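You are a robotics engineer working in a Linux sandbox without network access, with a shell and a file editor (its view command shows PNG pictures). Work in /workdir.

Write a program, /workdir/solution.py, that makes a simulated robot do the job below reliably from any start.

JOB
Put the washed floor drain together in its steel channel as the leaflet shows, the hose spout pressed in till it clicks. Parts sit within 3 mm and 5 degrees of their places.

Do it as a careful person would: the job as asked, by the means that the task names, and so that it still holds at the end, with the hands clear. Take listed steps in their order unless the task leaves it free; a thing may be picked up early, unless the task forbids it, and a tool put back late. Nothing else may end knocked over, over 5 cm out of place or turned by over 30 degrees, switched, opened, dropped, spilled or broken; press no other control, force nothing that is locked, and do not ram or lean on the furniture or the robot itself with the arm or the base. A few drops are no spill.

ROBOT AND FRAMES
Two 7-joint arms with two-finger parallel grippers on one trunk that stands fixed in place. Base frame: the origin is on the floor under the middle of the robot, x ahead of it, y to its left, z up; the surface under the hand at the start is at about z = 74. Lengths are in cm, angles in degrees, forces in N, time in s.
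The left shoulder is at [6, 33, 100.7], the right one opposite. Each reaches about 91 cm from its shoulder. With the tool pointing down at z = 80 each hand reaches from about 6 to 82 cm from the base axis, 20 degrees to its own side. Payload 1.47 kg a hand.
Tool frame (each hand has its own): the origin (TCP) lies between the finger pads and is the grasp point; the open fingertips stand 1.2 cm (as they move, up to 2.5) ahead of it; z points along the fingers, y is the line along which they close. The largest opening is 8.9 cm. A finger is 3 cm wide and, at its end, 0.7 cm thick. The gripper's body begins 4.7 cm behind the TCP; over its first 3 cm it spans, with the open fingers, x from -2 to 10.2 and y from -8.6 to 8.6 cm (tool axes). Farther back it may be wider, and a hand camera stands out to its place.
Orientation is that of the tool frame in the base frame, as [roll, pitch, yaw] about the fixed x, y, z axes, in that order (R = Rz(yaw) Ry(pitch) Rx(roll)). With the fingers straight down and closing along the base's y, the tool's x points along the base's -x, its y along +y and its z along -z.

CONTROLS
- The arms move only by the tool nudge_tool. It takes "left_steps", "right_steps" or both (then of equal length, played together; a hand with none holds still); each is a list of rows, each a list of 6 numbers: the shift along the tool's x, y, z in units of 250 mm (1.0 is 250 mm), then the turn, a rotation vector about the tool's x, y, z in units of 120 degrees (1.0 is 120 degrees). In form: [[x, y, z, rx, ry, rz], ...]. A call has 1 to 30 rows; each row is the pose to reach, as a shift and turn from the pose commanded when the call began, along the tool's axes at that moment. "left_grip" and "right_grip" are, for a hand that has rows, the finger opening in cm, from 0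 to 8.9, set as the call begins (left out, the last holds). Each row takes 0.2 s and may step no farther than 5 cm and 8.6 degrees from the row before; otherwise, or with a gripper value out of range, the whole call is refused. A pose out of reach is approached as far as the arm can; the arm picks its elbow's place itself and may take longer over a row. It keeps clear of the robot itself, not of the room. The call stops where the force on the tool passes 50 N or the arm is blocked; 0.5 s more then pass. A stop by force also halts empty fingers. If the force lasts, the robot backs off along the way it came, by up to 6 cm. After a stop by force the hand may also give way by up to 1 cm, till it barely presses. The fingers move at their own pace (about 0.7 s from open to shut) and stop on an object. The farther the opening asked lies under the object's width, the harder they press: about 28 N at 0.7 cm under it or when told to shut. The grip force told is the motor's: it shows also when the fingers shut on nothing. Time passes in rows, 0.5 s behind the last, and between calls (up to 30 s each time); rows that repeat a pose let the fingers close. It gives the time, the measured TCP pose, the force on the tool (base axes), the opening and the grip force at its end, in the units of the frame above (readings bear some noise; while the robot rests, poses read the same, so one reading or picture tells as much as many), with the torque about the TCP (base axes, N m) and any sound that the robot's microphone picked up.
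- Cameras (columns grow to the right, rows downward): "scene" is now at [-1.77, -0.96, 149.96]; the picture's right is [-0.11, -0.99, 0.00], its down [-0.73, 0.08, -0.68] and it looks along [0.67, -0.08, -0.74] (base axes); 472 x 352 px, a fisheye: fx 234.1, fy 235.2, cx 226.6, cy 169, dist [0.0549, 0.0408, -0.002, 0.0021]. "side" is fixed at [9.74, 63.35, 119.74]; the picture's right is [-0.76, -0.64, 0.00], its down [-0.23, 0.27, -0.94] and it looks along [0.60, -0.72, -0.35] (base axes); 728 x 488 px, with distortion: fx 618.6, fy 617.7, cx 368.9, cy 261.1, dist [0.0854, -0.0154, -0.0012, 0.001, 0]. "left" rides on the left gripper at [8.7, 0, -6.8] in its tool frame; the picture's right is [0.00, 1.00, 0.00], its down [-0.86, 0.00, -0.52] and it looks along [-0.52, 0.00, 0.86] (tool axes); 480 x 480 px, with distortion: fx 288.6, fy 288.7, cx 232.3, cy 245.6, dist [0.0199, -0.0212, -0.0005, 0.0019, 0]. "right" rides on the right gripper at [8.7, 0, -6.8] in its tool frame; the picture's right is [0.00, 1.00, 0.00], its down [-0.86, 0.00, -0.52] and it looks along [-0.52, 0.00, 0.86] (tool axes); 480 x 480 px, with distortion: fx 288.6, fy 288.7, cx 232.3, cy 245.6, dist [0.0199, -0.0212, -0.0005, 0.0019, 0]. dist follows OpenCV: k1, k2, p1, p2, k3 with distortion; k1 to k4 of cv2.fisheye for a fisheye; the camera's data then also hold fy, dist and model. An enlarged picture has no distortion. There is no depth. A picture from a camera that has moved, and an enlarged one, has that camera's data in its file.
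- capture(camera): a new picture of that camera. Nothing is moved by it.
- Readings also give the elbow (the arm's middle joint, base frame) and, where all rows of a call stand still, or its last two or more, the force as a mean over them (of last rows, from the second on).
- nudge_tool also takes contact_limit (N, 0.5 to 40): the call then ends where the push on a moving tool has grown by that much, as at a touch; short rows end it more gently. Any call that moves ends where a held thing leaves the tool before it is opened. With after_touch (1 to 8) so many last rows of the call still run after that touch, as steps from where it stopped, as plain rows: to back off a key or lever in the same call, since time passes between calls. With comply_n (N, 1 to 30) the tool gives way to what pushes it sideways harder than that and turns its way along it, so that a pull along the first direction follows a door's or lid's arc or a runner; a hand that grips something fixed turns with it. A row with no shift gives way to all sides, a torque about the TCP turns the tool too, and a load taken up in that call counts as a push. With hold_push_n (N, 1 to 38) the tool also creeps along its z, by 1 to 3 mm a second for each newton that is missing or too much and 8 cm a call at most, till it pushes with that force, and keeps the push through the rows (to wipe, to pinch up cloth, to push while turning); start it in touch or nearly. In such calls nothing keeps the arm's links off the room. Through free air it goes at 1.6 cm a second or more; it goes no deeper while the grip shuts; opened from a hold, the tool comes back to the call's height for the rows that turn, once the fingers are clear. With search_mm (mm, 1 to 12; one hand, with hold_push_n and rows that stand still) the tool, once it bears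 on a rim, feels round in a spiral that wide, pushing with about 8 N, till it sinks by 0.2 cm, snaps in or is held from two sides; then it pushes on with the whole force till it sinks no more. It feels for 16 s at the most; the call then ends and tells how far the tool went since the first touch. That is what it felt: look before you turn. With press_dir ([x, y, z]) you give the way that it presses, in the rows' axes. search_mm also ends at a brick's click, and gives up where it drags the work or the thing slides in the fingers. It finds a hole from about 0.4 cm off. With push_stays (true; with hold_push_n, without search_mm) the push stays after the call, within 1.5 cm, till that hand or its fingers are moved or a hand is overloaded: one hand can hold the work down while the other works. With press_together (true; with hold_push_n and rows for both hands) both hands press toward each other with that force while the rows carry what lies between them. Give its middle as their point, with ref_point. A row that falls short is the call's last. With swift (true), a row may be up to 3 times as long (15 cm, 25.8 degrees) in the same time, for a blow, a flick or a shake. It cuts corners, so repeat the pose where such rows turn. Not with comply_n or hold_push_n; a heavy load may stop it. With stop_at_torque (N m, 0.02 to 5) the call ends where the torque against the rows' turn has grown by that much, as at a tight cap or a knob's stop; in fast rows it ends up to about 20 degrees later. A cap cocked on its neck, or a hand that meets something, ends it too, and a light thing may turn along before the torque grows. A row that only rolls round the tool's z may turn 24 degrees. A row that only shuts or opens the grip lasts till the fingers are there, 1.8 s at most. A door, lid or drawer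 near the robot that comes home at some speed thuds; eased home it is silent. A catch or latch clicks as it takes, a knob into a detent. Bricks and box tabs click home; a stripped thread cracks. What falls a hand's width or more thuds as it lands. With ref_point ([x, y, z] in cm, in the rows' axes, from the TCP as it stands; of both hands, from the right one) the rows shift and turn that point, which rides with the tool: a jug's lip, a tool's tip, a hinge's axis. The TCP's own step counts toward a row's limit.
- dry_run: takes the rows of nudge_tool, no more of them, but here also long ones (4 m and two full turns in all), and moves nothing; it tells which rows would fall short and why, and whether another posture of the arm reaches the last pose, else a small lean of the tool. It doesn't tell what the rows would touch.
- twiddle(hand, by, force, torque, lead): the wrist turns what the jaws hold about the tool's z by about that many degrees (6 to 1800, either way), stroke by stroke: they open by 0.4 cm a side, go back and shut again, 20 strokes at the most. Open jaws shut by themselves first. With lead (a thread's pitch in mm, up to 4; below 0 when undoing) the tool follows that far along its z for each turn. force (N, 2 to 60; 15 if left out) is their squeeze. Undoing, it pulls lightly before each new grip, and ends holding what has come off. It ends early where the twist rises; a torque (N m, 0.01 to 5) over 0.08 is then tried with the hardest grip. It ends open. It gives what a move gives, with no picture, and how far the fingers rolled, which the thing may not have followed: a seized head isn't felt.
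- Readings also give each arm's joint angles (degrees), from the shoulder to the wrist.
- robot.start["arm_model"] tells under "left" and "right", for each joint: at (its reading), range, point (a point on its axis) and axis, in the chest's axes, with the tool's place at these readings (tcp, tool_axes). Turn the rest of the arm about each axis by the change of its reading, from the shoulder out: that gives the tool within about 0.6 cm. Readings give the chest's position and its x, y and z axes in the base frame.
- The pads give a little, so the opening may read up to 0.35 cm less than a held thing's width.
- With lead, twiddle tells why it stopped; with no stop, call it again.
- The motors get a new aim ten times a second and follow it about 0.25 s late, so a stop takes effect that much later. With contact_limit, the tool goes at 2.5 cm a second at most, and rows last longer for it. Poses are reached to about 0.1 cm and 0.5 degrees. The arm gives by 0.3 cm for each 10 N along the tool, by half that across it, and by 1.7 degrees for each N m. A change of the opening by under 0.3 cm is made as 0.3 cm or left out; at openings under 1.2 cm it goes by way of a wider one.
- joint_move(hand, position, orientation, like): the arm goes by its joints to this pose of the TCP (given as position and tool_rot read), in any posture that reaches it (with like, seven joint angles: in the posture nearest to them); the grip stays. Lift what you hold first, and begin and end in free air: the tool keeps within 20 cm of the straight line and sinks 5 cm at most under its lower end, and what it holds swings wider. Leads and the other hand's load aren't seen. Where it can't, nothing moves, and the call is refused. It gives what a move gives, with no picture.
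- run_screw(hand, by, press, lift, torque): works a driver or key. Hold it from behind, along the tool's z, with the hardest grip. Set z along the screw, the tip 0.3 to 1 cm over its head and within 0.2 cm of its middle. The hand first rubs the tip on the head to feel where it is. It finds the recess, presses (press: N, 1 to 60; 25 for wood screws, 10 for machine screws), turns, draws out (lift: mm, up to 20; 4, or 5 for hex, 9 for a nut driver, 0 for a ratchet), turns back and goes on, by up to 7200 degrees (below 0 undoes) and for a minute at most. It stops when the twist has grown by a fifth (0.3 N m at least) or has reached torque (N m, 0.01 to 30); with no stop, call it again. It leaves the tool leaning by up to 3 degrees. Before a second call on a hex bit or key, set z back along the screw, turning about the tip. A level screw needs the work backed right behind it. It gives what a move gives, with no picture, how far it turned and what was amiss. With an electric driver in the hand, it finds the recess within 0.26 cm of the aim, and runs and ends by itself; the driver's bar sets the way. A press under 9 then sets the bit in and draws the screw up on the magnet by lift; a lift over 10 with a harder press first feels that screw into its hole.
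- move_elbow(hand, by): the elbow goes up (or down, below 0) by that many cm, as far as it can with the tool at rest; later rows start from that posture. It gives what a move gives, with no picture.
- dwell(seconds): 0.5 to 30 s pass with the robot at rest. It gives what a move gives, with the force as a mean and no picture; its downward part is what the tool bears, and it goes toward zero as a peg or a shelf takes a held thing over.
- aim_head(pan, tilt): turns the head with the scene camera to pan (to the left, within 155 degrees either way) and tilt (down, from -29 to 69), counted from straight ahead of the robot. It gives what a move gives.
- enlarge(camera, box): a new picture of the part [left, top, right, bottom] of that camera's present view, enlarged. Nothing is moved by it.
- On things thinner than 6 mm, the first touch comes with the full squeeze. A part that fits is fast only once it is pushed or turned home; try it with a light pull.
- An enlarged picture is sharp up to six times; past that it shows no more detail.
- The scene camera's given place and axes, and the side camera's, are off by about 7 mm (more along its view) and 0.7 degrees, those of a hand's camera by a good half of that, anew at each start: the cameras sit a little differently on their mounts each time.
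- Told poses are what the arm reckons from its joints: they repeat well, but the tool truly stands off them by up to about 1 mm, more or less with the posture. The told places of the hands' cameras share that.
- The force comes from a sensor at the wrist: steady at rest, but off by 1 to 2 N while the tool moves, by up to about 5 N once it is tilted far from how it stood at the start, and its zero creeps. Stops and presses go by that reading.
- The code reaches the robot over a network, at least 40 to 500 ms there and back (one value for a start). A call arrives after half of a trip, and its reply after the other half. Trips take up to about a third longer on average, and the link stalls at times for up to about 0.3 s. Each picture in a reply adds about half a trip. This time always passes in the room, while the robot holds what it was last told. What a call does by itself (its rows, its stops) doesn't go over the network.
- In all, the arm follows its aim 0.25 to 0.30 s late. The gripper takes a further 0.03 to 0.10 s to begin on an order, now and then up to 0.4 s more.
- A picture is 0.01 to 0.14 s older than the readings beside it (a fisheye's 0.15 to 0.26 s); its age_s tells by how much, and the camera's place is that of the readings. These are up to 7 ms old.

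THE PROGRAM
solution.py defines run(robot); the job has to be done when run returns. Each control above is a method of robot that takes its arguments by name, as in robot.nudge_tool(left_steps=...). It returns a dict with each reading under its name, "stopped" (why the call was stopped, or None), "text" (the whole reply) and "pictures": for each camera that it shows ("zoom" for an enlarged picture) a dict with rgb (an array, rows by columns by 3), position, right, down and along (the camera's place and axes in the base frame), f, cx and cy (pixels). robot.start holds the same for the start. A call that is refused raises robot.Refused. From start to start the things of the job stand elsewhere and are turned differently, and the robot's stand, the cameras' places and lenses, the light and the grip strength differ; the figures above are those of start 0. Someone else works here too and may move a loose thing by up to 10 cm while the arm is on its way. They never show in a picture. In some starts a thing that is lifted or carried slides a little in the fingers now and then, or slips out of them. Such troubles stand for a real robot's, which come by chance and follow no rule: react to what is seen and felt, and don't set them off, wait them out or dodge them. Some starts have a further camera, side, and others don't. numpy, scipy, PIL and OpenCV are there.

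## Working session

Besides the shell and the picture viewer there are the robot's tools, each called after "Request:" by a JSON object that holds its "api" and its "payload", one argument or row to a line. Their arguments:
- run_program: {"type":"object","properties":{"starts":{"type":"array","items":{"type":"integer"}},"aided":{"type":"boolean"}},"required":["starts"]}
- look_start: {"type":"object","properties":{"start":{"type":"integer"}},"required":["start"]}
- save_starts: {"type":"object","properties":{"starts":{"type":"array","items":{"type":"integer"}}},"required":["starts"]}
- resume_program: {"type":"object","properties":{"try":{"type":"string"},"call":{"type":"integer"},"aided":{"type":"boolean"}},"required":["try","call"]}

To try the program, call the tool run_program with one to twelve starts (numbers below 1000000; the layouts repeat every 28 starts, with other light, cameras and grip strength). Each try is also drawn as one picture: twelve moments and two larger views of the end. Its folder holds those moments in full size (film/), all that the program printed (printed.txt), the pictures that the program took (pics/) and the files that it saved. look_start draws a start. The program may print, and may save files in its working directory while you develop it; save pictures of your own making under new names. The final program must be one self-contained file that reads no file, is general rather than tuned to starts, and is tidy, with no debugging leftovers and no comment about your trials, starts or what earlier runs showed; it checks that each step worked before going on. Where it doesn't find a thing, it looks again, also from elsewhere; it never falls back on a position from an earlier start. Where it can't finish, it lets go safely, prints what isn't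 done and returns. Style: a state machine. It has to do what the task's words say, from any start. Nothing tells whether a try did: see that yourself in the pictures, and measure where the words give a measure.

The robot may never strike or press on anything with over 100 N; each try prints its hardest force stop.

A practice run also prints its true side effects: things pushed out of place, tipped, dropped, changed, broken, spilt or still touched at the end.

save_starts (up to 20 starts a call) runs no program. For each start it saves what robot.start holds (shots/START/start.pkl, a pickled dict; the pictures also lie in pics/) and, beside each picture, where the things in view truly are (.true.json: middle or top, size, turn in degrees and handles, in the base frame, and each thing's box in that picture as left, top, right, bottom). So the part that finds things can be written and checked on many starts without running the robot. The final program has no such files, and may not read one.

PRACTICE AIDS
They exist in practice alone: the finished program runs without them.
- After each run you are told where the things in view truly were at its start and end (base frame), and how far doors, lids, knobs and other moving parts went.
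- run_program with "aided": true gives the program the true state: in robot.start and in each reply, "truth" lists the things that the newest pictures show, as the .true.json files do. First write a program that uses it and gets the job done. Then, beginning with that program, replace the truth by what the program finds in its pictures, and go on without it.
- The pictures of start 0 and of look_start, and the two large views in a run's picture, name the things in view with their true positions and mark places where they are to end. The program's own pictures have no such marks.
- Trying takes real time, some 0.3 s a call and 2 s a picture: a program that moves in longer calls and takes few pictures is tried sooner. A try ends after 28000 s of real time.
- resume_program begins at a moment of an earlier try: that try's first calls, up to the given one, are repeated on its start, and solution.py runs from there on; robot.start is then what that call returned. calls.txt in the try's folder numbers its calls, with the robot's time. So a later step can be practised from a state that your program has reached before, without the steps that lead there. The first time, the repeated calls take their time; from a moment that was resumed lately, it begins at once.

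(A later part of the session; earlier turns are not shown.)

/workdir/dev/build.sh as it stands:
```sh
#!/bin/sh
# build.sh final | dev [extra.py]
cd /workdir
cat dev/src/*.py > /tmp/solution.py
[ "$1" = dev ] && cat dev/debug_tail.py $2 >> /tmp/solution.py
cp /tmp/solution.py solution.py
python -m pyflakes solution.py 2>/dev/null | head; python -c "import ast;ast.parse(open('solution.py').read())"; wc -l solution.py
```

```bash
cd /workdir && cat dev/src/40_planning* dev/src/50_hand*
```

```text
# ---------------------------------------------------------------- arm and planning

HEADROOM = 11       # the arms travel this high over the table: clear of the channel, wherever it may have been moved
STANDOFF = 7        # how far a hand stays back before and after a handover
LOOSENING = 0.8     # how far the fingers open to let go in a narrow place


class Arm:
    """The kinematics of one arm. Its postures keep the elbow up and the third joint at zero."""

    def __init__(self, start, name):
        model = start['arm_model'][name]
        self.chest = pose(np.array(start['chest axes']).T, start['chest position'])
        self.at, self.points, self.axes = np.array(model['at']), np.array(model['point']), unit(np.array(model['axis']))
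        self.tool = pose(Rotation.from_matrix(np.array(model['tool_axes']).T).as_matrix(), model['tcp'])
        self.mirror = np.sign(self.axes[0, 2])
        self.shoulder = put(self.chest, self.points[1])
        self.side = np.sign(self.shoulder[1])
        tool, joints = self.forward(np.zeros((1, 7)))
        self.tool_at_zero = (inv(self.chest) @ tool[0])[:3, :3]
        self.wrist = put(inv(tool[0]), joints[0, 5]) @ self.tool_at_zero.T
        self.upper, self.fore = ((joints[0, b] - joints[0, a]) @ self.chest[:3, :3] @ (1j, 0, 1) for a, b in ((1, 3), (3, 5)))

    def forward(self, q):
        """The tool's poses and the joints' places for a stack of postures."""
        T, joints = np.tile(self.chest, (len(q), 1, 1)), []
        for point, axis, angle in zip(self.points, self.axes, np.radians(q - self.at).T):
            joints.append(put(T, point))
            link = np.tile(np.eye(4), (len(q), 1, 1))
            link[:, :3, :3] = Rotation.from_rotvec(angle[:, None] * axis).as_matrix()
            link[:, :3, 3] = point - link[:, :3, :3] @ point
            T = T @ link
        return T @ self.tool, np.stack(joints, 1)

    def solve(self, poses):
        """The postures for a stack of tool poses, and how awkward each is (infinite if out of reach)."""
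        poses = inv(self.chest) @ poses
        R = poses[:, :3, :3] @ self.tool_at_zero.T
        base = poses[:, :3, 3] + R[:, :, 2] * self.wrist[2] - self.points[1]
        a, b, offset = abs(self.upper), abs(self.fore), 0 * base
        for _ in range(12):
            wrist = base + offset
            pan, reach = np.arctan2(wrist[:, 1], wrist[:, 0]), wrist[:, 2] + 1j * norm(wrist[:, :2], axis=1)
            bend = np.arccos(np.clip((abs(reach) ** 2 - a * a - b * b) / (2 * a * b), -1, 1))
            upper = np.angle(reach / (a + b * np.exp(1j * bend)))
            pitch = upper + bend - np.angle(self.fore)
            fore = Rotation.from_euler('ZY', np.c_[pan, pitch]).as_matrix()
            hand = np.swapaxes(fore, 1, 2) @ R
            before, offset = offset, unit(fore[:, :, 2] - R[:, :, 2] * hand[:, 2, 2:]) * -self.wrist[0]
        lift = upper - np.angle(self.upper)
        q = np.degrees(np.c_[pan, lift, 0 * pan, pitch - lift, np.arctan2(hand[:, 1, 2], hand[:, 0, 2]),
                             np.arccos(np.clip(hand[:, 2, 2], -1, 1)), np.arctan2(hand[:, 2, 1], -hand[:, 2, 0])])
        q[:, ::2] *= self.mirror
        fine = ((norm(offset - before, axis=1) < 0.05) & (np.abs(q[:, [0, 1, 4, 6]]) < (120, 105, 150, 160)).all(1)
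                & (q[:, 3] > 36) & (q[:, 3] < 165) & (q[:, 5] > 12) & (q[:, 5] < 160))
        cost = (2 * ramp(q[:, 3], 65, 36) ** 2 + ramp(q[:, 3], 130, 165) + ramp(q[:, 5], 40, 12) ** 2
                + 0.5 * (q[:, 4] / 100) ** 2 + 0.5 * (q[:, 6] / 140) ** 4)
        return q, np.where(fine, cost, np.inf)

    def limbs(self, q):
        """The balls of forearm and upper arm for a stack of postures."""
        joints = self.forward(q)[1]
        centres = np.concatenate([np.linspace(joints[:, a], joints[:, b], n, axis=1) for a, b, n in ((5, 3, 7), (3, 1, 4))], 1)
        return np.dstack([centres, np.full(centres.shape[:2], 6.0)])

    def body(self, q, width):
        return np.concatenate([placed(sweep(width), self.forward(q)[0]), self.limbs(q)], 1)


@dataclass
class Scene:
    """What stands in the way: the table top and some things."""
    table: float
    things: list

    def aloft(self):
        return Scene(self.table + HEADROOM, self.things)

    def climb(self, shape, T):
        """How far a thing at pose T has to rise to travel."""
        return max(self.table + HEADROOM + 1.7 - put(T, shape.sparse)[:, 2].min(), 3)

    def room(self, balls, limit=1.5):
        room = np.minimum(balls[..., 2] - balls[..., 3] - self.table, limit)
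        for thing in self.things:
            room = np.minimum(room, thing.shape.room(put(inv(thing.pose), balls[..., :3]), balls[..., 3], limit))
        return room

    def tightness(self, balls):
        """How close a run of gripper poses comes to anything; infinite if it would touch."""
        room, finger = self.room(balls), balls[..., 3] < 0.5
        fingers, rest = room[finger].min(), room[~finger].min()
        return np.inf if fingers < 0.08 or rest < 0.4 else ramp(fingers, 0.3, 0.08) * 0.3 + ramp(rest, 1.5, 0.4) ** 2 * 1.5


def best_pose(arm, poses, scene, tightness, climb, extra=0):
    """The handiest of these tool poses that the arm can also come straight down to from climb above: (cost, index)."""
    q, cost = arm.solve(poses)
    above, cost_above = arm.solve(shift(0, 0, climb) @ poses)
    cost = np.where(np.abs(above - q).max(1) < 60, (cost + cost_above) / 2 + extra, np.inf)
    best = np.inf, None
    for i in np.argsort(cost):
        if cost[i] >= best[0]:
            break
        for heights in ([0], steps(0, climb, 1)):
            total = cost[i] + tightness(raised(poses[i], heights))
            if total >= best[0]:
                break
        else:
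            if scene.room(arm.limbs(np.array([q[i], above[i]]))).min() > 0.5:
                best = total, i
    return best


def plan_pick(arm, thing, grip, scene):
    """How to take a thing out of a scene with this grip: (cost, tool pose)."""
    def tightness(poses):
        own = Scene(-np.inf, [thing]).tightness(placed(sweep(grip.opening), poses))
        return own + scene.tightness(placed(sweep(grip.opening, grip.width), poses))

    poses = thing.kind.levelled(thing.pose) @ thing.kind.spins @ grip.pose
    poses = poses[(poses[:, 2, 2] < -0.55) & (np.abs(poses[:, 2, 1]) < (0.5 if thing.kind.spin else 0.25))]
    if not len(poses):
        return np.inf, None
    cost, i = best_pose(arm, poses, scene, tightness, scene.climb(thing.shape, thing.pose), 1.5 * (1 + poses[:, 2, 2]))
    return cost, None if i is None else poses[i]


def plan_release(arm, grip, places, scene, climb, extra=0):
    """How to bring a held part down to one of these poses and let go: (cost, index)."""
    balls = sweep(grip.width, grip.width + LOOSENING)
    return best_pose(arm, places @ grip.pose, scene, lambda poses: scene.tightness(placed(balls, poses)), climb, extra)


def plan_handover(giver, given, taker, taken, kind, scene):
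    """Where in the air the taker can get its grip on a part that the giver holds: (cost, part's pose, taker's grip)."""
    def clearance(grip):
        room = 1
        for back, (still, moving) in product((0, 1, 2, 4), ((given, grip), (grip, given))):
            room = min(room, gap(placed(sweep(still.width), still.pose),
                                 placed(sweep(moving.width, moving.opening), moving.pose @ shift(0, 0, -back))))
            if room < 0.3:
                break
        return room

    takes = np.array([shift(x, 0, scene.table + z) @ aim(-taker.side * heading, lean) @ turn('z', roll)
                      for (x, z), heading, lean, roll
                      in product(((42, 24), (50, 27)), (45, 70, 95), range(15, 91, 15), range(0, 360, 30))])
    q_take, cost_take = taker.solve(takes)
    cost_take += taker.solve(takes @ shift(0, 0, -STANDOFF))[1]
    best = np.inf, None, None
    for spin in kind.spins:
        grip = replace(taken, pose=spin @ taken.pose)
        room = clearance(grip)
        if room < 0.3:
            continue
        gives = takes @ inv(grip.pose) @ given.pose
        q_give, cost = giver.solve(gives)
        cost += giver.solve(gives @ shift(0, 0, -STANDOFF))[1] + cost_take + 3 * (1 - room)
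        for i in np.argsort(cost)[:6]:
            if cost[i] < best[0]:
                a, b = taker.body(q_take[[i]], grip.opening)[0], giver.body(q_give[[i]], given.width)[0]
                limbs = min(gap(taker.limbs(q_take[[i]])[0], b), gap(giver.limbs(q_give[[i]])[0], a))
                if limbs > 4 and scene.aloft().room(np.vstack([a, b])).min() > 1:
                    best = cost[i], takes[i] @ inv(grip.pose), grip
    return best


def plan_way(arm, start, goal, width, load, scene, other):
    """Tool poses that lead from the posture start to goal, clear of the scene and of the other arm's balls."""
    def free(a, b):
        postures = steps(a, b, 2)
        balls = np.concatenate([arm.body(postures, width), placed(load, arm.forward(postures)[0])], 1)
        return min(scene.room(balls).min(), min(gap(row, other) for row in balls[::2]) - 1)

    def detours(T):
        inward = unit((arm.shoulder - T[:3, 3]) * (1, 1, 0))
        poses = [shift(UP * up + inward * back) @ T for up, back in ((4, 0), (3, 4), (9, 5), (15, 3), (15, 12), (2, 12))]
        q, cost = arm.solve(np.array(poses + [T @ shift(0, 0, -10)]))
        return [[]] + [[posture] for posture in q[np.isfinite(cost)]]

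    end = arm.solve(goal[None])[0][0]
    needed = min(1.2, free(start, start) - 0.25, free(end, end) - 0.25)
    routes = [[start, *a, *b, end] for a, b in product(detours(arm.forward(start[None])[0][0]), detours(goal))]
    clear = lru_cache(None)(lambda a, b: free(np.array(a), np.array(b)) >= needed)
    for route in sorted(routes, key=lambda route: norm(np.diff(route, axis=0), axis=1).sum()):
        legs = list(zip(route, route[1:]))
        if all(clear(tuple(a), tuple(b)) for a, b in legs):
            return arm.forward(np.vstack([steps(a, b, 0.5) for a, b in legs]))[0]
    return None


def plan_looks(arm, posture, lens, points, width, scene, other, earlier, leans):
    """Tool poses that show these points on a slant and otherwise than the earlier views did, the best first."""
    middle = points.mean(0)
    near = max(21, 1.9 * norm(points - middle, axis=1).max())
    choices = list(product(range(0, 360, 15), leans, np.radians((31, 14)), (1, 1.25, 1.6, 2.1)))
    poses = np.array([shift(middle) @ aim(heading, lean) @ shift(near * far * np.array([np.sin(a), 0, -np.cos(a)]) - lens[:3, 3])
                      for heading, lean, a, far in choices])
    cameras = poses @ lens
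    sights = unit(middle - cameras[:, :3, 3])
    q, cost = arm.solve(poses)
    cost += 1.5 * np.array(choices)[:, 3] + ((angle_between(sights, -UP) - 32) / 15) ** 2 + norm(q - posture, axis=1) / 120
    for view in earlier:
        cost += 3 * ramp(angle_between(sights, middle - view.eye), 45, 10)
        cost += 2 * ramp(angle_between(cameras[:, :3, 0], view.T[:3, 0]), 70, 20)
    local = put(inv(cameras), points)
    cost += 8 * (np.abs(local[..., :2]).max(-1) > 0.76 * local[..., 2]).mean(1)
    fair = []
    for i in np.argsort(cost)[:np.isfinite(cost).sum()]:
        body = arm.body(q[[i]], width)[0]
        if scene.aloft().room(body).min() >= 1.5 and gap(body, other) > 4:
            hidden = 1 - in_sight(cameras[i, :3, 3], points, np.vstack([body, other]), scene.things).mean()
            fair.append((cost[i] + 8 * hidden, i))
            if len(fair) == 25:
                break
    return [poses[i] for _, i in sorted(fair)]


# ---------------------------------------------------------------- the robot

class Trouble(Exception):
    """A step did not work out."""


class Link:
    """The robot's controls, with its latest readings and a count of the clicks it has heard."""

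    def __init__(self, robot):
        self.robot, self.reading, self.clicks = robot, dict(robot.start), 0

    def call(self, control, **arguments):
        try:
            reply = getattr(self.robot, control)(**arguments)
        except self.robot.Refused as refusal:
            raise Trouble(f'{control} was refused: {refusal}') from refusal
        self.reading.update(reply)
        self.clicks += bool(re.search('heard:.*(snap|click)', reply['text']))
        return reply


class Hand:
    """One arm with its gripper and camera, and the part that it holds."""

    def __init__(self, link, name):
        self.link, self.name, self.arm, self.camera = link, name, Arm(link.reading, name), Camera()
        self.bias = np.zeros(3)     # added to its readings, so that both hands agree on where the channel is
        self.lens = View.of(link.reading['pictures'][name], Camera(), None)
        self.lens_pose = inv(self.pose) @ self.lens.told
        self.home = shift(30, 50 * self.arm.side, 108) @ aim(0, 15)
        self.other = self.load = self.grip = None
        self.asked = WIDEST

    def read(self, what):
        return np.array(self.link.reading[f'{self.name}_{what}'], float)

    @property
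    def pose(self):
        return pose(Rotation.from_euler('xyz', self.read('tool_rot'), degrees=True).as_matrix(), self.read('position') + self.bias)

    @property
    def posture(self):
        return self.read('joint angles')

    @property
    def width(self):
        return float(self.read('width'))

    @property
    def balls(self):
        return np.vstack([placed(sweep(self.width), self.pose), self.arm.limbs(self.posture[None])[0]])

    @property
    def load_balls(self):
        """What it holds, as balls in the tool's frame."""
        points = put(inv(self.grip.pose), self.load.shape.sparse) if self.load else np.zeros((0, 3))
        return np.c_[points, np.full(len(points), 0.2)]

    @property
    def bulk(self):
        return np.vstack([self.balls, placed(self.load_balls, self.pose)])

    def look(self, point=None, radius=None):
        """A picture of the surroundings of a point, or of all that the camera sees."""
        size = self.lens.size.min()
        corner, side = np.zeros(2), size
        if point is not None:
            local = put(inv(self.pose @ self.lens_pose @ self.camera.mount), point)
            depth = max(local[2], 1)
            side = np.clip(2 * radius * self.lens.focus * norm(local) / depth ** 2, size / 5, size)
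            corner = np.clip(local[:2] / depth * self.lens.focus + self.lens.centre - side / 2, 0, size - side)
        reply = self.link.call('enlarge', camera=self.name, box=[int(v) for v in (*corner, *(corner + side))])
        view = View.of(reply['pictures']['zoom'], self.camera, np.vstack([self.balls, self.other.balls]))
        view.told = shift(self.bias) @ view.told
        self.mind_loads()
        return view

    def mind_loads(self):
        """Keeps track of what the hands hold, and notices when it is gone."""
        for hand in (self.other, self):
            part = hand.load
            if part:
                part.pose = hand.pose @ inv(hand.grip.pose)
                if hand.width < hand.asked + 0.2:
                    hand.load = None
                    raise Trouble(f'the {part.kind.name} has slipped out of the fingers')

    def play(self, poses, opening=None, **options):
        """Runs through these poses; tells whether it got to the end."""
        if opening is not None:
            options[f'{self.name}_grip'] = self.asked = float(np.clip(opening, 0, WIDEST))
        rows_per_call = 30 if 'contact_limit' in options else 15
        for i in range(0, len(poses), rows_per_call):
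            start, chunk = self.pose, poses[i:i + rows_per_call]
            rows = [np.r_[put(inv(start), T[:3, 3]) / 25, rotation_vector(start, T) / 120].tolist() for T in chunk]
            reply = self.link.call('nudge_tool', **{f'{self.name}_steps': rows}, **options)
            options.pop(f'{self.name}_grip', None)
            self.mind_loads()
            if reply['stopped'] or (apart(self.pose, chunk[-1]) > (1, 4)).any():
                return False
        return True

    def set_fingers(self, opening):
        self.play([self.pose] * 4, opening)

    def take(self, part, grip):
        self.set_fingers(grip.width - 1)
        if not -0.55 < self.width - grip.width < 0.35:
            raise Trouble(f'the fingers closed to {self.width:.1f} cm on the {part.kind.name}')
        self.load, self.grip = part, replace(grip, pose=inv(part.pose) @ self.pose)

    def release(self, opening):
        self.load = None
        self.set_fingers(opening)

    def back_off(self, scene):
        """Gets clear of whatever it was near to."""
        if not self.load and self.read('grip_force') > 5:
            self.set_fingers(self.width + LOOSENING)
        if gap(self.bulk, self.other.bulk) < 4 and not self.load:
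            self.move(self.pose @ shift(0, 0, -STANDOFF))
        self.lift(scene)

    def move(self, goal):
        """Goes straight to goal through free air."""
        if not self.play(line(self.pose, goal, 2, 4) + [goal]):
            raise Trouble(f'the {self.name} hand was held up')

    def feel(self, goal, force, step):
        """Goes straight toward goal until the force has grown by so much; tells whether it got there."""
        return self.play(line(self.pose, goal, step, 2), contact_limit=force)

    def trim(self, goal):
        """Takes out what is left between the tool and goal."""
        if (apart(self.pose, goal) > (0.07, 0.4)).any():
            self.move(goal)

    def rise(self, height):
        if height > 0.1:
            self.move(shift(0, 0, height) @ self.pose)

    def lift(self, scene):
        """Rises to the travelling height."""
        self.rise(scene.aloft().table + 1 - (self.bulk[:, 2] - self.bulk[:, 3]).min())

    def swing(self, goal):
        """Goes to goal by its joints, into the posture that the planner reckons with."""
        angles = Rotation.from_matrix(goal[:3, :3]).as_euler('xyz', degrees=True)
        self.link.call('joint_move', hand=self.name, position=(goal[:3, 3] - self.bias).tolist(),
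                       orientation=angles.tolist(), like=self.arm.solve(goal[None])[0][0].tolist())
        self.link.call('dwell', seconds=0.5)
        self.mind_loads()
        if (apart(self.pose, goal) > (1, 4)).any():
            raise Trouble(f'the {self.name} hand did not arrive')

    def travel(self, goal, scene, opening=None):
        """Goes to goal around everything in the scene."""
        self.lift(scene)
        way = plan_way(self.arm, self.posture, goal, max(self.width, opening or 0), self.load_balls, scene.aloft(), self.other.bulk)
        if way is None:
            raise Trouble(f'there is no free way for the {self.name} hand')
        rows, stride = [self.pose], (2.2, 4.5) if self.load else (3.2, 6.5)
        for T, following in zip(way, [*way[1:], goal]):
            if (apart(rows[-1], following) > stride).any():
                rows.append(T)
        arrived = self.play(rows[1:] + [goal, goal], opening)
        if not arrived and self.link.reading['stopped'] and 'force' in self.link.reading['stopped']:
            raise Trouble(f'the {self.name} hand met something')
        if not arrived or np.abs(self.posture - self.arm.solve(goal[None])[0][0]).max() > 35:
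            self.swing(goal)

    def park(self, scene):
        if apart(self.pose, self.home)[0] > 3:
            self.travel(self.home, scene)

    def look_at(self, points, scene, earlier=(), margin=2, leans=range(0, 61, 15)):
        """Goes to where these points show well, and takes a picture of them."""
        middle = points.mean(0)
        goals = plan_looks(self.arm, self.posture, self.lens_pose, points, self.width, scene, self.other.bulk, earlier, leans)
        for goal in goals[:3]:
            if plan_way(self.arm, self.posture, goal, self.width, self.load_balls, scene, self.other.bulk) is not None:
                self.travel(goal, scene)
                return self.look(middle, norm(points - middle, axis=1).max() + margin)
        raise Trouble(f'the {self.name} hand finds no place to look from')
```

```bash
cd /workdir && cat dev/src/60_job*
```

```text
# ---------------------------------------------------------------- the job

class State(Enum):
    PREPARE = auto()
    SURVEY = auto()
    CALIBRATE = auto()
    TAKE_STOCK = auto()
    NEXT_PART = auto()
    FIND = auto()
    PLAN = auto()
    PICK = auto()
    INSPECT = auto()
    HAND_OVER = auto()
    PUT_DOWN = auto()
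    SEAT = auto()
    CHECK = auto()
    PRESS = auto()
    RECOVER = auto()
    LET_GO = auto()
    FINISH = auto()
    END = auto()


@dataclass
class Move:
    """A planned step: the state that carries it out, with the hand, the grip and the pose that it needs."""
    cost: float = np.inf
    state: State = None
    hand: Hand = None
    grip: Grip = None
    target: np.ndarray = None


def cheapest(moves):
    return min(moves, key=lambda move: move.cost, default=Move())


TABLE = 74
# Where a hand looks over the table from, round by round: x, y (to its own side), z, heading (outward), lean.
OVERVIEWS = ((50, 20, 112, 0, 42), (56, 38, 111, -10, 36), (42, 4, 112, 0, 36), (62, 14, 111, 0, 22), (44, 46, 112, 20, 40))
GLIMPSED, SURE = 1.25, 1.4          # scores by which a thing counts as seen from afar and from close by
SUPPORTED = 0.4                     # the share of its outline that has to show where a thing is expected
NUDGES = ((0, 0), (0, 0), (0.15, 0), (-0.15, 0), (0, 0.15), (0, -0.15))
PUSHES = (12, 24, 34, 40)
MOST_STEPS = 90                     # for one part


class Job:
    def __init__(self, robot):
        self.link = Link(robot)
        self.hands = left, right = Hand(self.link, 'left'), Hand(self.link, 'right')
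        left.other, right.other = right, left
        self.table = TABLE
        self.leaflet, self.channel = Thing(KINDS['leaflet']), Thing(KINDS['channel'])
        self.parts = [Thing(KINDS[name]) for name in ORDER]
        self.hand, self.part, self.move = left, None, None
        self.overviews, self.rounds, self.calibrated = [], 0, False
        self.steps_left, self.presses, self.clicks_before = MOST_STEPS, 0, 0

    def run(self, state=State.PREPARE):
        while state is not State.END:
            self.steps_left -= 1
            if self.steps_left < 0 and state not in (State.LET_GO, State.FINISH):
                state = State.LET_GO
            try:
                state = getattr(self, state.name.lower())()
            except Trouble as trouble:
                print(f'{state.name}: {trouble}')
                state = {State.LET_GO: State.FINISH, State.FINISH: State.END}.get(state, State.RECOVER)
        missing = [part.kind.name for part in self.parts if not part.done]
        print('Not done: ' + ', '.join(missing) if missing else 'The drain is put together.')

    # ---- what is known

    def others(self, *things):
        return [t for t in (self.leaflet, self.channel, *self.parts) if t.pose is not None and t not in things]

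    def scene(self, *without):
        return Scene(self.table, self.others(*without, *(hand.load for hand in self.hands)))

    @property
    def drain(self):
        return [self.channel] + [part for part in self.parts if part.done]

    @property
    def cover(self):
        """The thing by which the drain's place is told: the grate once it is on, till then the channel."""
        return next((part for part in self.drain if part.shape is GRATE), self.channel)

    def place_drain(self, T):
        """Takes T for the cover's pose, and moves the whole drain with it."""
        cover = self.cover
        T = min(T @ cover.kind.spins, key=lambda spun: apart(spun, cover.pose)[1])
        self.channel.pose = flattened(T if cover is self.channel else T @ inv(cover.seat))
        for part in self.drain[1:]:
            part.pose = self.channel.pose @ part.seat

    def nearest_hand(self, point):
        return min(self.hands, key=lambda hand: norm(point - hand.arm.shoulder) - 5 * (hand is self.hand))

    def use(self, hand):
        hand.other.park(self.scene())
        self.hand = hand
        return hand

    # ---- measuring

    def take_overviews(self):
        x, y, z, heading, lean = OVERVIEWS[self.rounds % len(OVERVIEWS)]
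        self.rounds += 1
        self.overviews = []
        for hand in (self.hand, self.hand.other):
            self.use(hand).travel(shift(x, y * hand.arm.side, z) @ aim(heading * hand.arm.side, lean), self.scene())
            self.overviews.append(hand.look())
            if hand.camera.table_tint is None:
                hand.camera.table_tint = np.median(self.overviews[-1].tint()[0][100:300].reshape(-1, 2), axis=0)

    def spot(self, things, spread):
        """Looks for these things in the overviews; the best matches get their places first."""
        others, found = self.others(), []
        for kind, view in product(dict.fromkeys(thing.kind for thing in things), self.overviews):
            for T in search(kind, view, np.array([62, view.eye[1], self.table]), 45, others, spread):
                found.append((judge(kind, T, self.overviews, others), Thing(kind, T)))
        for score, match in sorted(found, key=lambda pair: -pair[0]):
            wanted = [thing for thing in things if thing.kind is match.kind and thing.pose is None]
            if score > GLIMPSED and wanted and not any(match.overlaps(other) for other in self.others()):
                wanted[0].pose = match.pose

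    def measure_drain(self, views):
        cover = self.cover
        T, support = fit(cover.shape, cover.pose, views, self.others(cover), LEVEL)
        if support < SUPPORTED:
            raise Trouble('the channel is not where it was')
        self.place_drain(T)

    def search_drain(self, view, spread):
        """The cover's pose in a view, wherever it may have been moved; None if it does not show."""
        cover, others = self.cover, self.others(*self.drain)
        poses = search(cover.kind, view, cover.pose[:3, 3], 14, others, spread, 2)
        poses.append(fit(cover.shape, cover.pose, [view], others, spread)[0])
        T = max(poses, key=lambda T: judge(cover.kind, T, [view], others))
        if fit(cover.shape, T, [view], self.others(*self.drain), spread, FINE)[1] > SUPPORTED:
            return min(T @ cover.kind.spins, key=lambda spun: apart(spun, cover.pose)[1])
        return None

    def locate_drain(self, hand):
        views = []
        for _ in range(3):
            views.append(hand.look_at(self.channel.top, self.scene(), views, margin=12))
            T = self.search_drain(views[-1], LEVEL)
            if T is not None:
                return self.place_drain(T)
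        raise Trouble('the channel does not show')

    def measure_load(self, hand, views):
        """Finds how the held part sits in the fingers."""
        part, tool = hand.load, hand.pose
        slips = [shift(x, 0, z) @ turn('y', a) for x, z, a in ((0, 0, 0), (0, 0, 14), (0, 0, -14), (0.6, 0, 0), (-0.6, 0, 0), (0, 0.6, 0))]
        fits = [fit(part.shape, tool @ slip @ inv(hand.grip.pose), views, self.others(part), IN_HAND, axes=tool[:3, :3])
                for slip in slips]
        T, support = max(fits, key=lambda result: result[1] + 0.02 * (result is fits[0]))
        if support < SUPPORTED:
            raise Trouble(f'the {part.kind.name} does not show in the fingers')
        part.pose, hand.grip = T, replace(hand.grip, pose=inv(T) @ tool)

    def leave(self, climb):
        """Lets go and rises. If the part clings to a finger it is gripped again, and the state to go on with is told."""
        hand, part, before = self.hand, self.part, self.hand.pose
        hand.release(hand.grip.width + LOOSENING)
        hand.rise(3)
        view, others = hand.look(part.middle + 1.5 * UP, part.shape.radius + 3), self.others(part)
        stayed, came = (fit(part.shape, T, [view], others, LOOSE) for T in (part.pose, hand.pose @ inv(before) @ part.pose))
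        if came[1] > max(stayed[1], SUPPORTED) and came[0][2, 3] - part.pose[2, 3] > 2:
            part.pose = came[0]
            hand.take(part, hand.grip)
        hand.rise(climb - 3)
        return State.INSPECT if hand.load else None

    # ---- planning

    def plan_seat(self, hand, grip):
        kind, scene = self.part.kind, self.scene(self.part)
        if not grip.final:
            return Move()
        seats = [seat for seat in kind.seats if not any(apart(seat, part.seat)[0] < 1 for part in self.drain[1:] if part.kind is kind)]
        seats = np.concatenate([seat @ kind.spins for seat in seats])
        places = self.channel.pose @ shift(0, 0, kind.entry) @ seats
        detour = [apart(hand.pose, place @ grip.pose) @ (0.01, 0.004) * bool(hand.load) for place in places]
        cost, i = plan_release(hand.arm, grip, places, scene, scene.climb(kind.shape, places[0]), np.array(detour))
        return Move(cost, State.SEAT, hand, grip, None if i is None else seats[i])

    def plan_hand_over(self, hand, grip):
        kind, moves = self.part.kind, []
        for taken in distinct((g for g in kind.grips if np.isfinite(self.plan_seat(hand.other, g).cost)), 3):
            cost, place, taken = plan_handover(hand.arm, grip, hand.other.arm, taken, kind, self.scene(self.part))
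            if place is not None:
                moves.append(Move(3 + cost + taken.cost, State.HAND_OVER, hand, taken, place))
        return cheapest(moves)

    def plan_put_down(self, hand, grip):
        """The best way to lay the held part on a free spot, upright if that can be."""
        kind, scene, moves = self.part.kind, self.scene(self.part), []
        spots = np.array([(x, y, self.table + 2) for x, y in product(range(34, 67, 4), range(-36, 37, 4))], float)
        spots = spots[Scene(-np.inf, scene.things).room(np.c_[spots, np.full(len(spots), kind.shape.radius + 5)]) > 0]
        spots = sorted(spots, key=lambda spot: norm(spot[:2] - (44, 10 * hand.arm.side)))[:24:4]
        for tilt, rests in zip(kind.tilts, kind.rests):
            places = np.array([shift(x, y, self.table) @ rest @ spin for (x, y, _), rest, spin in product(spots, rests, kind.spins)])
            places = places.reshape(-1, 4, 4)
            places = places[(places @ grip.pose)[:, 2, 2] < -0.55]
            if len(places):
                aside = np.abs(places[:, 1, 3]) / 30
                cost, i = plan_release(hand.arm, grip, shift(0, 0, 0.15) @ places, scene, HEADROOM + 1.7, aside)
                moves.append(Move(cost + (12 if tilt else 6), State.PUT_DOWN, hand, grip, None if i is None else places[i]))
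        return cheapest(moves)

    def plan_regrip(self, hand, grip):
        return cheapest([self.plan_hand_over(hand, grip), self.plan_put_down(hand, grip)])

    def picks(self, grips, worth=lambda: np.inf):
        """The ways to take the part with these grips, as long as they cost less than is worth it."""
        scene = self.scene(self.part)
        for grip, hand in product(grips, self.hands):
            if grip.cost >= worth():
                return
            cost, goal = plan_pick(hand.arm, self.part, grip, scene)
            if grip.cost + cost < worth():
                yield Move(grip.cost + cost, State.PICK, hand, grip, goal)

    # ---- states

    def prepare(self):
        for hand in self.hands:
            hand.swing(hand.home)
        return State.SURVEY

    def survey(self):
        self.take_overviews()
        self.leaflet.pose = self.channel.pose = None
        self.spot([self.leaflet, self.channel], ROUGHLY_LEVEL)
        if self.channel.pose is None or (self.leaflet.pose is None and self.rounds < 3):
            return State.SURVEY
        return State.CALIBRATE

    def calibrate(self):
        """Learns from several views of the channel how each camera sits on its mount."""
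        reference = None
        for hand in (self.hand, self.hand.other):
            self.use(hand)
            views, poses = [], []
            for leans in ((45, 55), (0, 10), (0, 10), (0, 10), (45, 55)):
                views.append(hand.look_at(self.channel.top, self.scene(), views, leans=leans))
                T = self.search_drain(views[-1], ROUGHLY_LEVEL)
                if T is None or (poses and apart(T, poses[0])[0] > 3):
                    raise Trouble('the channel is not where it was')
                poses.append(T)
            T = fit_mount(hand.camera, CHANNEL, views, poses)
            T, support = fit(CHANNEL, T, views, self.others(self.channel), (1, 1, 1, 0.005, 0.005, 0.3), FINE, camera=hand.camera)
            if support < SUPPORTED:
                raise Trouble(f'the {hand.name} camera\'s views do not agree')
            if reference is not None and apart(T, reference)[0] < 0.4:
                hand.bias = hand.bias + reference[:3, 3] - T[:3, 3]
            else:
                reference = T
        self.place_drain(reference)
        self.table, self.calibrated = reference[2, 3], True
        return State.TAKE_STOCK

    def take_stock(self):
        """Finds everything that is still loose in the overviews, and takes new ones if something is missing."""
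        loose = [self.leaflet] + [part for part in self.parts if not part.done]
        leaflet = self.leaflet.pose
        if not self.overviews:
            self.take_overviews()
        for thing in loose:
            thing.pose = None
        self.spot([thing for thing in loose if thing.shape.radius > 10], ON_TABLE)
        self.spot([thing for thing in loose if thing.shape.radius < 10], ON_TABLE)
        if self.leaflet.pose is None:
            self.leaflet.pose = leaflet
        self.overviews = []
        if self.rounds < 3 and any(thing.pose is None for thing in loose):
            return State.TAKE_STOCK
        return State.FIND if self.part else State.NEXT_PART

    def next_part(self):
        waiting = [part for part in self.parts if not part.done]
        if not waiting:
            return State.FINISH
        self.part, self.steps_left, self.presses = waiting[0], MOST_STEPS, 0
        return State.FIND

    def find(self):
        """Looks at the part from two sides, to know where and how it lies."""
        part, kind = self.part, self.part.kind
        if part.pose is None:
            return State.TAKE_STOCK
        hand, others = self.use(self.nearest_hand(part.middle)), self.others(part)
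        around, views = np.r_[part.middle[:2], self.table], []
        views.append(hand.look_at(part.top, self.scene(), margin=4))
        poses = search(kind, views[0], around, 4, others, count=2)
        if max((judge(kind, T, views, others) for T in poses), default=0) < SURE:
            views = [hand.look()]
            poses = search(kind, views[0], around, 16, others)
            part.pose = max(poses, key=lambda T: judge(kind, T, views, others), default=None)
            if part.pose is not None and judge(kind, part.pose, views, others) < SURE:
                part.pose = None
            return State.FIND
        views.append(hand.look_at(part.top, self.scene(), views, margin=4))
        poses = [fit(kind.shape, T, views, others, LEVEL)[0] for T in poses]
        part.pose = max(poses, key=lambda T: judge(kind, T, views, others))
        return State.PLAN if judge(kind, part.pose, views, others) > SURE else State.FIND

    def plan(self):
        """Chooses hand and grip: one that also seats the part if it can be, else one that leads to such a grip."""
        grips, best = self.part.kind.grips, Move()
        for pick in self.picks([grip for grip in grips if grip.final], lambda: best.cost):
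            best = cheapest([best, replace(pick, cost=pick.cost + self.plan_seat(pick.hand, pick.grip).cost)])
        if best.state is None or np.isinf(best.cost):
            picks = sorted(self.picks(grips), key=lambda pick: pick.cost)
            for hand in self.hands:
                own = {id(pick.grip): pick for pick in picks if pick.hand is hand}
                for grip in distinct((pick.grip for pick in own.values()), 5):
                    pick = own[id(grip)]
                    best = cheapest([best, replace(pick, cost=pick.cost + self.plan_regrip(hand, grip).cost)])
        if np.isinf(best.cost):
            raise Trouble(f'there is no way to take the {self.part.kind.name}')
        self.move = best
        return State.PICK

    def pick(self):
        part, grip, hand = self.part, self.move.grip, self.use(self.move.hand)
        planned, relative, scene = part.pose, inv(part.pose) @ self.move.target, self.scene()
        climb = scene.climb(part.shape, part.pose)
        hand.travel(shift(0, 0, climb) @ self.move.target, scene, grip.opening)
        for height in (3, 0, None):
            view = hand.look(part.middle, part.shape.radius + 1.5)
            part.pose, support = fit(part.shape, part.pose, [view], self.others(part), ON_TABLE)
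            if support < SUPPORTED or (apart(part.pose, planned) > (0.8, 8)).any():
                part.pose = planned
                raise Trouble(f'the {part.kind.name} is not where it was')
            if height is not None and not hand.feel(shift(0, 0, height) @ part.pose @ relative, 6, 0.5 if height else 0.3):
                raise Trouble('the fingers met something')
        hand.trim(part.pose @ relative)
        hand.take(part, grip)
        hand.rise(climb)
        return State.INSPECT

    def inspect(self):
        """Looks at the part in the fingers and decides how it goes on from there."""
        hand, part = self.hand, self.part
        self.measure_load(hand, [hand.look(part.middle, part.shape.radius + 1.5)])
        self.move = self.plan_seat(hand, hand.grip)
        if np.isinf(self.move.cost):
            self.move = self.plan_regrip(hand, hand.grip)
        if np.isinf(self.move.cost):
            raise Trouble(f'there is no way on with the {part.kind.name}')
        return self.move.state

    def hand_over(self):
        part, grip, giver, taker = self.part, self.move.grip, self.use(self.hand), self.hand.other
        giver.travel(self.move.target @ giver.grip.pose, self.scene())
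        taker.travel(part.pose @ grip.pose @ shift(0, 0, -STANDOFF), self.scene(), grip.opening)
        for back in (3, 0):
            self.measure_load(giver, [hand.look(part.middle, part.shape.radius + 1.5) for hand in self.hands])
            if (apart(part.pose, self.move.target) > (1, 10)).any():
                raise Trouble(f'the {part.kind.name} has slid in the fingers')
            if not taker.feel(part.pose @ grip.pose @ shift(0, 0, -back), 5, 0.3):
                raise Trouble('the hands met')
        taker.trim(part.pose @ grip.pose)
        taker.take(part, grip)
        self.hand = taker
        giver.release(giver.grip.opening)
        giver.move(giver.pose @ shift(0, 0, -STANDOFF))
        giver.park(self.scene())
        return State.INSPECT

    def put_down(self):
        hand, place = self.use(self.hand), self.move.target
        hand.travel(shift(0, 0, HEADROOM + 1.7) @ place @ hand.grip.pose, self.scene())
        hand.feel(shift(0, 0, 1) @ place @ hand.grip.pose, 5, 0.5)
        hand.feel(shift(0, 0, -0.2) @ place @ hand.grip.pose, 4, 0.15)
        return self.leave(HEADROOM + 1.7) or State.FIND

    def seat(self):
        part, kind, hand = self.part, self.part.kind, self.use(self.hand)

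        def goal(height, nudge=(0, 0)):
            return self.channel.pose @ shift(*nudge, height) @ part.seat @ hand.grip.pose

        part.seat = self.move.target
        climb = self.scene().climb(kind.shape, self.channel.pose @ part.seat)
        hand.travel(goal(climb), self.scene())
        if kind.shape is GRATE:
            self.measure_drain([hand.other.look_at(self.channel.top, self.scene())])
            hand.other.park(self.scene())
        else:
            self.measure_drain([hand.look()])
        for nudge in NUDGES:
            self.measure_load(hand, [hand.look(part.middle, kind.shape.radius + 1.5)])
            if (apart(hand.pose, goal(part.pose[2, 3] - self.table - part.seat[2, 3])) > (1.2, 5)).any():
                hand.move(shift(0, 0, max(goal(climb)[2, 3] - hand.pose[2, 3], 0)) @ hand.pose)
                return State.INSPECT
            hand.feel(goal(kind.mouth + 0.6, nudge), 5, 0.4)
            self.measure_load(hand, [hand.look(part.middle, kind.shape.radius + 1.5)])
            hand.trim(goal(kind.mouth + 0.6, nudge))
            hand.feel(goal(kind.entry - 0.15, nudge), 4.5, 0.15)
            if part.pose[2, 3] - (self.channel.pose @ part.seat)[2, 3] < kind.entry + 0.3:
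                return self.leave(climb) or State.CHECK
            hand.rise(goal(kind.mouth + 0.6)[2, 3] - hand.pose[2, 3])
        raise Trouble(f'the {kind.name} does not go in')

    def check(self):
        """Measures the part against its place, from two sides."""
        part, kind, hand, views = self.part, self.part.kind, self.hand, []
        for _ in range(2):
            views.append(hand.look_at(part.top, self.scene(), views, margin=5))
        self.measure_drain(views)
        seat = self.channel.pose @ part.seat
        fits = [fit(kind.shape, T, views, self.others(part), LOOSE) for T in (seat, part.pose, shift(0, 0, kind.mouth) @ seat)]
        part.pose, support = max(fits, key=lambda result: result[1])
        if support < SUPPORTED:
            raise Trouble(f'the {kind.name} does not show in its place')
        off = put(inv(seat), part.middle) - kind.shape.middle
        tilt = apart(seat, part.pose)[1] if kind.spin else angle_between(part.pose[:3, 2], UP)
        unlatched = kind.clicks and self.link.clicks == self.clicks_before
        if norm(off) < 0.22 and tilt < 3.5 and not (unlatched and self.presses < 2):
            part.done = True
            print(f'The {kind.name} sits within {10 * norm(off):.1f} mm and {tilt:.1f} degrees of its place.')
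            return State.NEXT_PART
        if kind.pusher and norm(off[:2]) < 0.8 and off[2] < kind.mouth + 0.3 and tilt < 16 and self.presses < 3:
            return State.PRESS
        self.presses = 0
        return State.PLAN

    def press(self):
        """Pushes the part home with both fingertips, harder and harder."""
        part, kind, scene = self.part, self.part.kind, self.scene(self.part)
        opening, height = kind.pusher
        places, moves = self.channel.pose @ part.seat @ kind.spins, []
        for hand, lean in product(self.hands, (0, 10, 20)):
            tips = Grip(shift(0, 0, height) @ aim(0, lean) @ shift(1.15 * bool(lean), 0, -fingertip(opening)), opening)
            cost, i = plan_release(hand.arm, tips, places, scene, 7)
            if i is not None:
                moves.append(Move(cost + lean / 5 + (hand is not self.hand), State.PRESS, hand, tips, places[i] @ tips.pose))
        if not moves:
            raise Trouble(f'the {kind.name} cannot be reached to press it')
        self.presses += 1
        hand, home = self.use(cheapest(moves).hand), cheapest(moves).target
        relative = inv(self.channel.pose) @ home
        hand.travel(shift(0, 0, 7.5) @ home, self.scene(), opening)
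        self.measure_drain([hand.look()])
        home = self.channel.pose @ relative
        proud = max(part.pose[2, 3] - (self.channel.pose @ part.seat)[2, 3], 0)
        hand.feel(shift(0, 0, proud + 0.7) @ home, 5, 0.4)
        hand.trim(shift(0, 0, proud + 0.7) @ home)
        for force in PUSHES:
            hand.feel(shift(0, 0, -0.3 - 0.03 * force) @ home, force, 0.15)
            if self.link.clicks > self.clicks_before if kind.clicks else hand.pose[2, 3] - home[2, 3] < 0.1:
                break
        hand.rise(7.5)
        part.pose = self.channel.pose @ part.seat
        return State.CHECK

    def recover(self):
        """Gets the hands clear and looks afresh."""
        if not self.calibrated:
            return State.SURVEY
        holder = next((hand for hand in self.hands if hand.load), None)
        for hand in self.hands:
            hand.back_off(self.scene())
        self.hand = holder or self.hand
        self.locate_drain(self.use(self.hand))
        if holder:
            return State.INSPECT
        if self.part and self.part.pose is not None:
            self.part.pose = shift(*self.part.middle[:2], self.table) @ self.part.kind.rests[0][0]
        return State.FIND if self.part else State.TAKE_STOCK

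    def let_go(self):
        """Lays down whatever is held."""
        for hand in self.hands:
            if hand.load:
                self.hand, self.move = hand, self.plan_put_down(hand, hand.grip)
                if np.isfinite(self.move.cost):
                    self.put_down()
        return State.FINISH

    def finish(self):
        for hand in (self.hand, self.hand.other):
            hand.park(self.scene())
        return State.END


def run(robot):
    Job(robot).run()
```

```bash
cd /workdir && cat dev/debug_tail.py dev/resume.py dev/t4.py dev/sheet.py; nproc; ls runs/014_start6 | head -30
```

```text
# ======== dev only
import pickle, time, os, traceback
np.set_printoptions(precision=2, suppress=True, linewidth=170)
_N = {'floor drain leaflet': 'leaflet', 'drain channel': 'channel', 'drain seal': 'seal', 'drain grate': 'grate'}
MAX_TROUBLES, MAX_REAL = 4, 1500
_D = dict(pending=[], n=0, job=None, log=open('log.txt', 'w'), t0=time.time(), state='', fits=[])
def _log(*a):
    print(*a, file=_D['log'], flush=True)
def _snapshot(job):
    return dict(things=[(t.kind.name, t.pose, t.seat, t.done) for t in (job.leaflet, job.channel, *job.parts)], table=job.table,
                part=job.parts.index(job.part) if job.part else None, hand=job.hand.name, calibrated=job.calibrated,
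                hands={h.name: dict(mount=h.camera.mount, tint=h.camera.table_tint, bias=h.bias, load=bool(h.load), asked=h.asked,
                                    grip=h.grip and (h.grip.pose, h.grip.width, h.grip.final, h.grip.cost), pose=h.pose, q=h.posture) for h in job.hands})
def _restore(job, snap):
    for t, (_, t.pose, t.seat, t.done) in zip((job.leaflet, job.channel, *job.parts), snap['things']): pass
    job.table, job.calibrated, job.rounds = snap['table'], snap['calibrated'], 1
    job.part = None if snap['part'] is None else job.parts[snap['part']]
    for h in job.hands:
        d = snap['hands'][h.name]
        h.camera.mount, h.camera.table_tint, h.bias, h.asked = d['mount'], d['tint'], d['bias'], d['asked']
        h.load, h.grip = job.part if d['load'] else None, d['grip'] and Grip(*d['grip'])
        if h.name == snap['hand']: job.hand = h
def _flush():
    job = _D['job']
    for n, view, truth, hand, before in _D['pending']:
        img = view.rgb.copy(); text = ''
        for t in job.others():
            try:
                for u, v in view.outline(t.shape, t.pose, job.others(t))[1]:
                    img[int(v + .5), int(u + .5)] = (255, 0, 0) if t is job.part else (0, 255, 255)
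            except Exception:
                pass
            near = [x for x in truth or [] if _N.get(x['name'], x['name']) == t.kind.name]
            if near and (t is job.part or t is job.channel or _D['state'] == 'take_stock'):
                x = min(near, key=lambda x: norm(t.middle - x['centre']))
                c = put(t.pose, t.shape.cloud)
                text += ' | %s e%s tilt %.0f/%d' % (t.kind.name[-6:], t.middle - x['centre'], angle_between(t.pose[:3, 2], UP), x['tilt'])
        cv2.putText(img, '%d %s %s' % (n, _D['state'], hand), (4, 16), 0, 0.55, (255, 0, 255), 2)
        cv2.imwrite('v%03d.jpg' % n, img[..., ::-1], [1, 92])
        pickle.dump(dict(rgb=view.rgb, told=view.told, focus=view.focus, centre=view.centre, balls=view.balls, hand=hand, truth=truth,
                         state=_D['state'], before=before, after=_snapshot(job)), open('v%03d.pkl' % n, 'wb'))
        _log('    v%d' % n, ' '.join(_D['fits'][-14:]), text)
        _D['fits'] = []
    _D['pending'] = []
_fit, _judge, _look, _call = fit, judge, Hand.look, Link.call
def fit(*a, **k):
    r = _fit(*a, **k)
    if not _D.get('judging'): _D['fits'].append('%.2f' % r[1])
    return r
def judge(*a, **k):
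    _D['judging'] = True
    r = _judge(*a, **k)
    _D['judging'] = False
    _D['fits'].append('J%.2f' % r)
    return r
def look(self, *a, **k):
    view = _look(self, *a, **k)
    _D['pending'].append((_D['n'], view, self.link.reading.get('truth'), self.name, _snapshot(_D['job']))); _D['n'] += 1
    return view
Hand.look = look
def call(self, control, **k):
    if control != 'enlarge': _flush()
    r = _call(self, control, **k)
    _D['calls'] = _D.get('calls', 0) + 1
    if control != 'enlarge':
        h = _D['h'] = k.get('hand') or ('left' if 'left_steps' in k else 'right' if 'right_steps' in k else _D['h'])
        heard = [l for l in r['text'].split('\n') if 'heard' in l]
        _log('  c%d %s %s n%d%s t%.0f' % (_D['calls'], control[:5], h[0], len(k.get(h + '_steps', [])), ' L%g' % k['contact_limit'] if 'contact_limit' in k else '', r['clock']),
             np.array(r[h + '_position']), 'F', np.round(r[h + '_contact_force'], 1), 'w', r[h + '_width'], r[h + '_grip_force'], 'q', np.round(r[h + '_joint angles']).astype(int), (r['stopped'] or '').replace('the force on the tool changed by as much as was asked', 'TOUCH').replace('stopped in ', '')[:90], *heard)
    return r
Link.call = call
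def _wrap(name):
    inner = getattr(Job, name)
    def outer(self):
        _D['job'], _D['state'] = self, name
        _D['same'] = _D.get('same', 0) + 1 if name in ('find', 'take_stock', 'survey') else 0
        if time.time() - _D['t0'] > MAX_REAL or _D['same'] > 7: raise SystemError('dev abort')
        _log('%s %s real %.0f call %d' % (name.upper(), self.part.kind.name if self.part else '', time.time() - _D['t0'], _D.get('calls', 0)))
        pickle.dump(_snapshot(self), open('s%03d_%s.pkl' % (_D.get('calls', 0), name), 'wb'))
        try:
            r = inner(self)
            if name in ('plan', 'inspect'):
                m = self.move; _log('  ->', m.state.name, m.hand.name, 'cost %.2f' % m.cost, 'grip', m.grip.pose[:3, 3], 'lean %.0f' % angle_between(m.grip.pose[:3, 2], -UP), 'w', m.grip.width)
            if name == 'calibrate':
                _log('  table', self.table, [(h.name, h.camera.mount[:3, 3], rotation_vector(np.eye(4), h.camera.mount), h.bias) for h in self.hands])
            return r
        except Trouble as e:
            _log('  TROUBLE', e); _D['troubles'] = _D.get('troubles', 0) + 1
            if _D['troubles'] > MAX_TROUBLES: raise SystemError('dev abort: ' + str(e))
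            raise
        finally:
            _flush()
    setattr(Job, name, outer)
for _s in State:
    if _s is not State.END: _wrap(_s.name.lower())
def run(robot):
    state = State.PREPARE
    if 'RESUME' in globals():
        import base64, zlib
        start, snap, name, _D['calls'] = pickle.loads(zlib.decompress(base64.b64decode(RESUME)))
        class Proxy:
            def __getattr__(self, k): return start if k == 'start' else getattr(robot, k)
        job = Job(Proxy()); job.link.reading.update(robot.start); _restore(job, snap); state = State[name.upper()]
    else:
        job, start = Job(robot), dict(robot.start)
    pickle.dump(start, open('start.pkl', 'wb'))
    try:
        _D['job'] = job
        if 'HOOK' in globals(): HOOK(job, state)
        else: job.run(state)
    except Exception:
        print(traceback.format_exc()[-(60 if 'dev abort' in traceback.format_exc() else 900):])
    print('real %.0f s, calls %d, pictures %d' % (time.time() - _D['t0'], _D.get('calls', 0), _D['n']))
# resume.py RUN CALL STATE [hook.py] -> builds solution.py that continues from that snapshot (state: find/plan/inspect/check/press/next_part)
import sys, pickle, zlib, base64, glob, os, numpy as np
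run=glob.glob(f'/workdir/runs/{sys.argv[1]}*')[0]; call=int(sys.argv[2]); name=sys.argv[3]
start=pickle.load(open(run+'/start.pkl','rb'))
start['pictures']={k:dict(v,rgb=v['rgb']*0) for k,v in start['pictures'].items() if k in('left','right')}
snap=pickle.load(open(f'{run}/s{call:03d}_{name}.pkl','rb'))
open('/tmp/res.py','w').write('RESUME = %r\n'%base64.b64encode(zlib.compress(pickle.dumps((start,snap,name,call)))).decode()+(open(sys.argv[4]).read() if len(sys.argv)>4 else ''))
os.system('/workdir/dev/build.sh dev /tmp/res.py'); print(run)
import glob
for f in sorted(glob.glob('/workdir/dev/src/*.py')): exec(open(f).read())
import pickle, time, sys, json
from types import SimpleNamespace as NS
np.set_printoptions(precision=2,suppress=True,linewidth=170)
NAMES={'floor drain leaflet':'leaflet','drain channel':'channel','drain seal':'seal','drain grate':'grate'}
def layout(s):
    st=pickle.load(open(f'/workdir/shots/{s}/start.pkl','rb')); T={}
    for f in glob.glob(f'/workdir/shots/{s}/pics/*.true.json'):
        for t in json.load(open(f))['things']: T[(t['name'],tuple(t['centre']))]=t
    for f in glob.glob(f'/workdir/runs/006_start{s}/log.pkl'):
        for e in pickle.load(open(f,'rb')):
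            for t in e['truth']:
                if 'leaf' in t['name']: T[('l',0)]=t
    job=Job(NS(start=st))
    for t in T.values():
        k=KINDS[NAMES.get(t['name'],t['name'])]
        if k.name=='leaflet': P=shift(t['centre'][0]-9.65+6.7,t['centre'][1],74)@k.resting(-63,t['yaw']+90)
        else: P=shift(*t['centre'][:2],74)@k.resting(t['tilt'],t['yaw'])
        free=[x for x in (job.leaflet,job.channel,*job.parts) if x.kind is k and x.pose is None]
        if free: free[0].pose=P
    return job
def describe(job):
    t0=time.time()
    try: job.plan()
    except Trouble: return 'NONE %.0fs'%(time.time()-t0),None
    m=job.move; on=job.plan_seat(m.hand,m.grip)
    if np.isinf(on.cost): on=job.plan_regrip(m.hand,m.grip)
    return '%s %.1f l%d w%.1f %s %.0fs'%(m.hand.name[0],m.cost,angle_between(m.target[:3,2],-UP)+.5,m.grip.width,'' if on.state is State.SEAT else on.state.name,time.time()-t0),on
if __name__=='__main__':
  print({n:len(k.grips) for n,k in KINDS.items()})
  for s in sys.argv[1:]:
    job=layout(s); line='%2s'%s
    for p in job.parts:
        job.part=p; text,on=describe(job); line+=' | %s %s'%(p.kind.name[-4:],text)
        p.seat=on.target if on and on.state is State.SEAT else p.kind.seats[0]
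        p.pose=job.channel.pose@p.seat; p.done=True
    print(line,flush=True)
import sys, glob
from PIL import Image, ImageDraw
def sheet(files, out, cols=4, size=480):
    rows=(len(files)+cols-1)//cols
    W=Image.new('RGB',(size*cols,size*rows))
    for i,f in enumerate(files):
        im=Image.open(f).convert('RGB'); k=size/max(im.size); im=im.resize((int(im.width*k),int(im.height*k)),Image.LANCZOS)
        ImageDraw.Draw(im).text((3,3),f.split('/')[-1],fill=(255,0,255))
        W.paste(im,((i%cols)*size,(i//cols)*size))
    W.save(out)
if __name__=='__main__':
    sheet(sys.argv[4:], sys.argv[1], int(sys.argv[2]), int(sys.argv[3]))
2
calls.txt
film
film.png
log.txt
pics
printed.txt
s000_prepare.pkl
s004_survey.pkl
s015_calibrate.pkl
s019_recover.pkl
s019_survey.pkl
s027_calibrate.pkl
s046_recover.pkl
s046_survey.pkl
s058_calibrate.pkl
s076_recover.pkl
s076_survey.pkl
s086_calibrate.pkl
s104_recover.pkl
s104_survey.pkl
s110_survey.pkl
s119_calibrate.pkl
s147_find.pkl
s147_next_part.pkl
s147_take_stock.pkl
s152_pick.pkl
s152_plan.pkl
s162_inspect.pkl
s163_seat.pkl
s173_check.pkl
```

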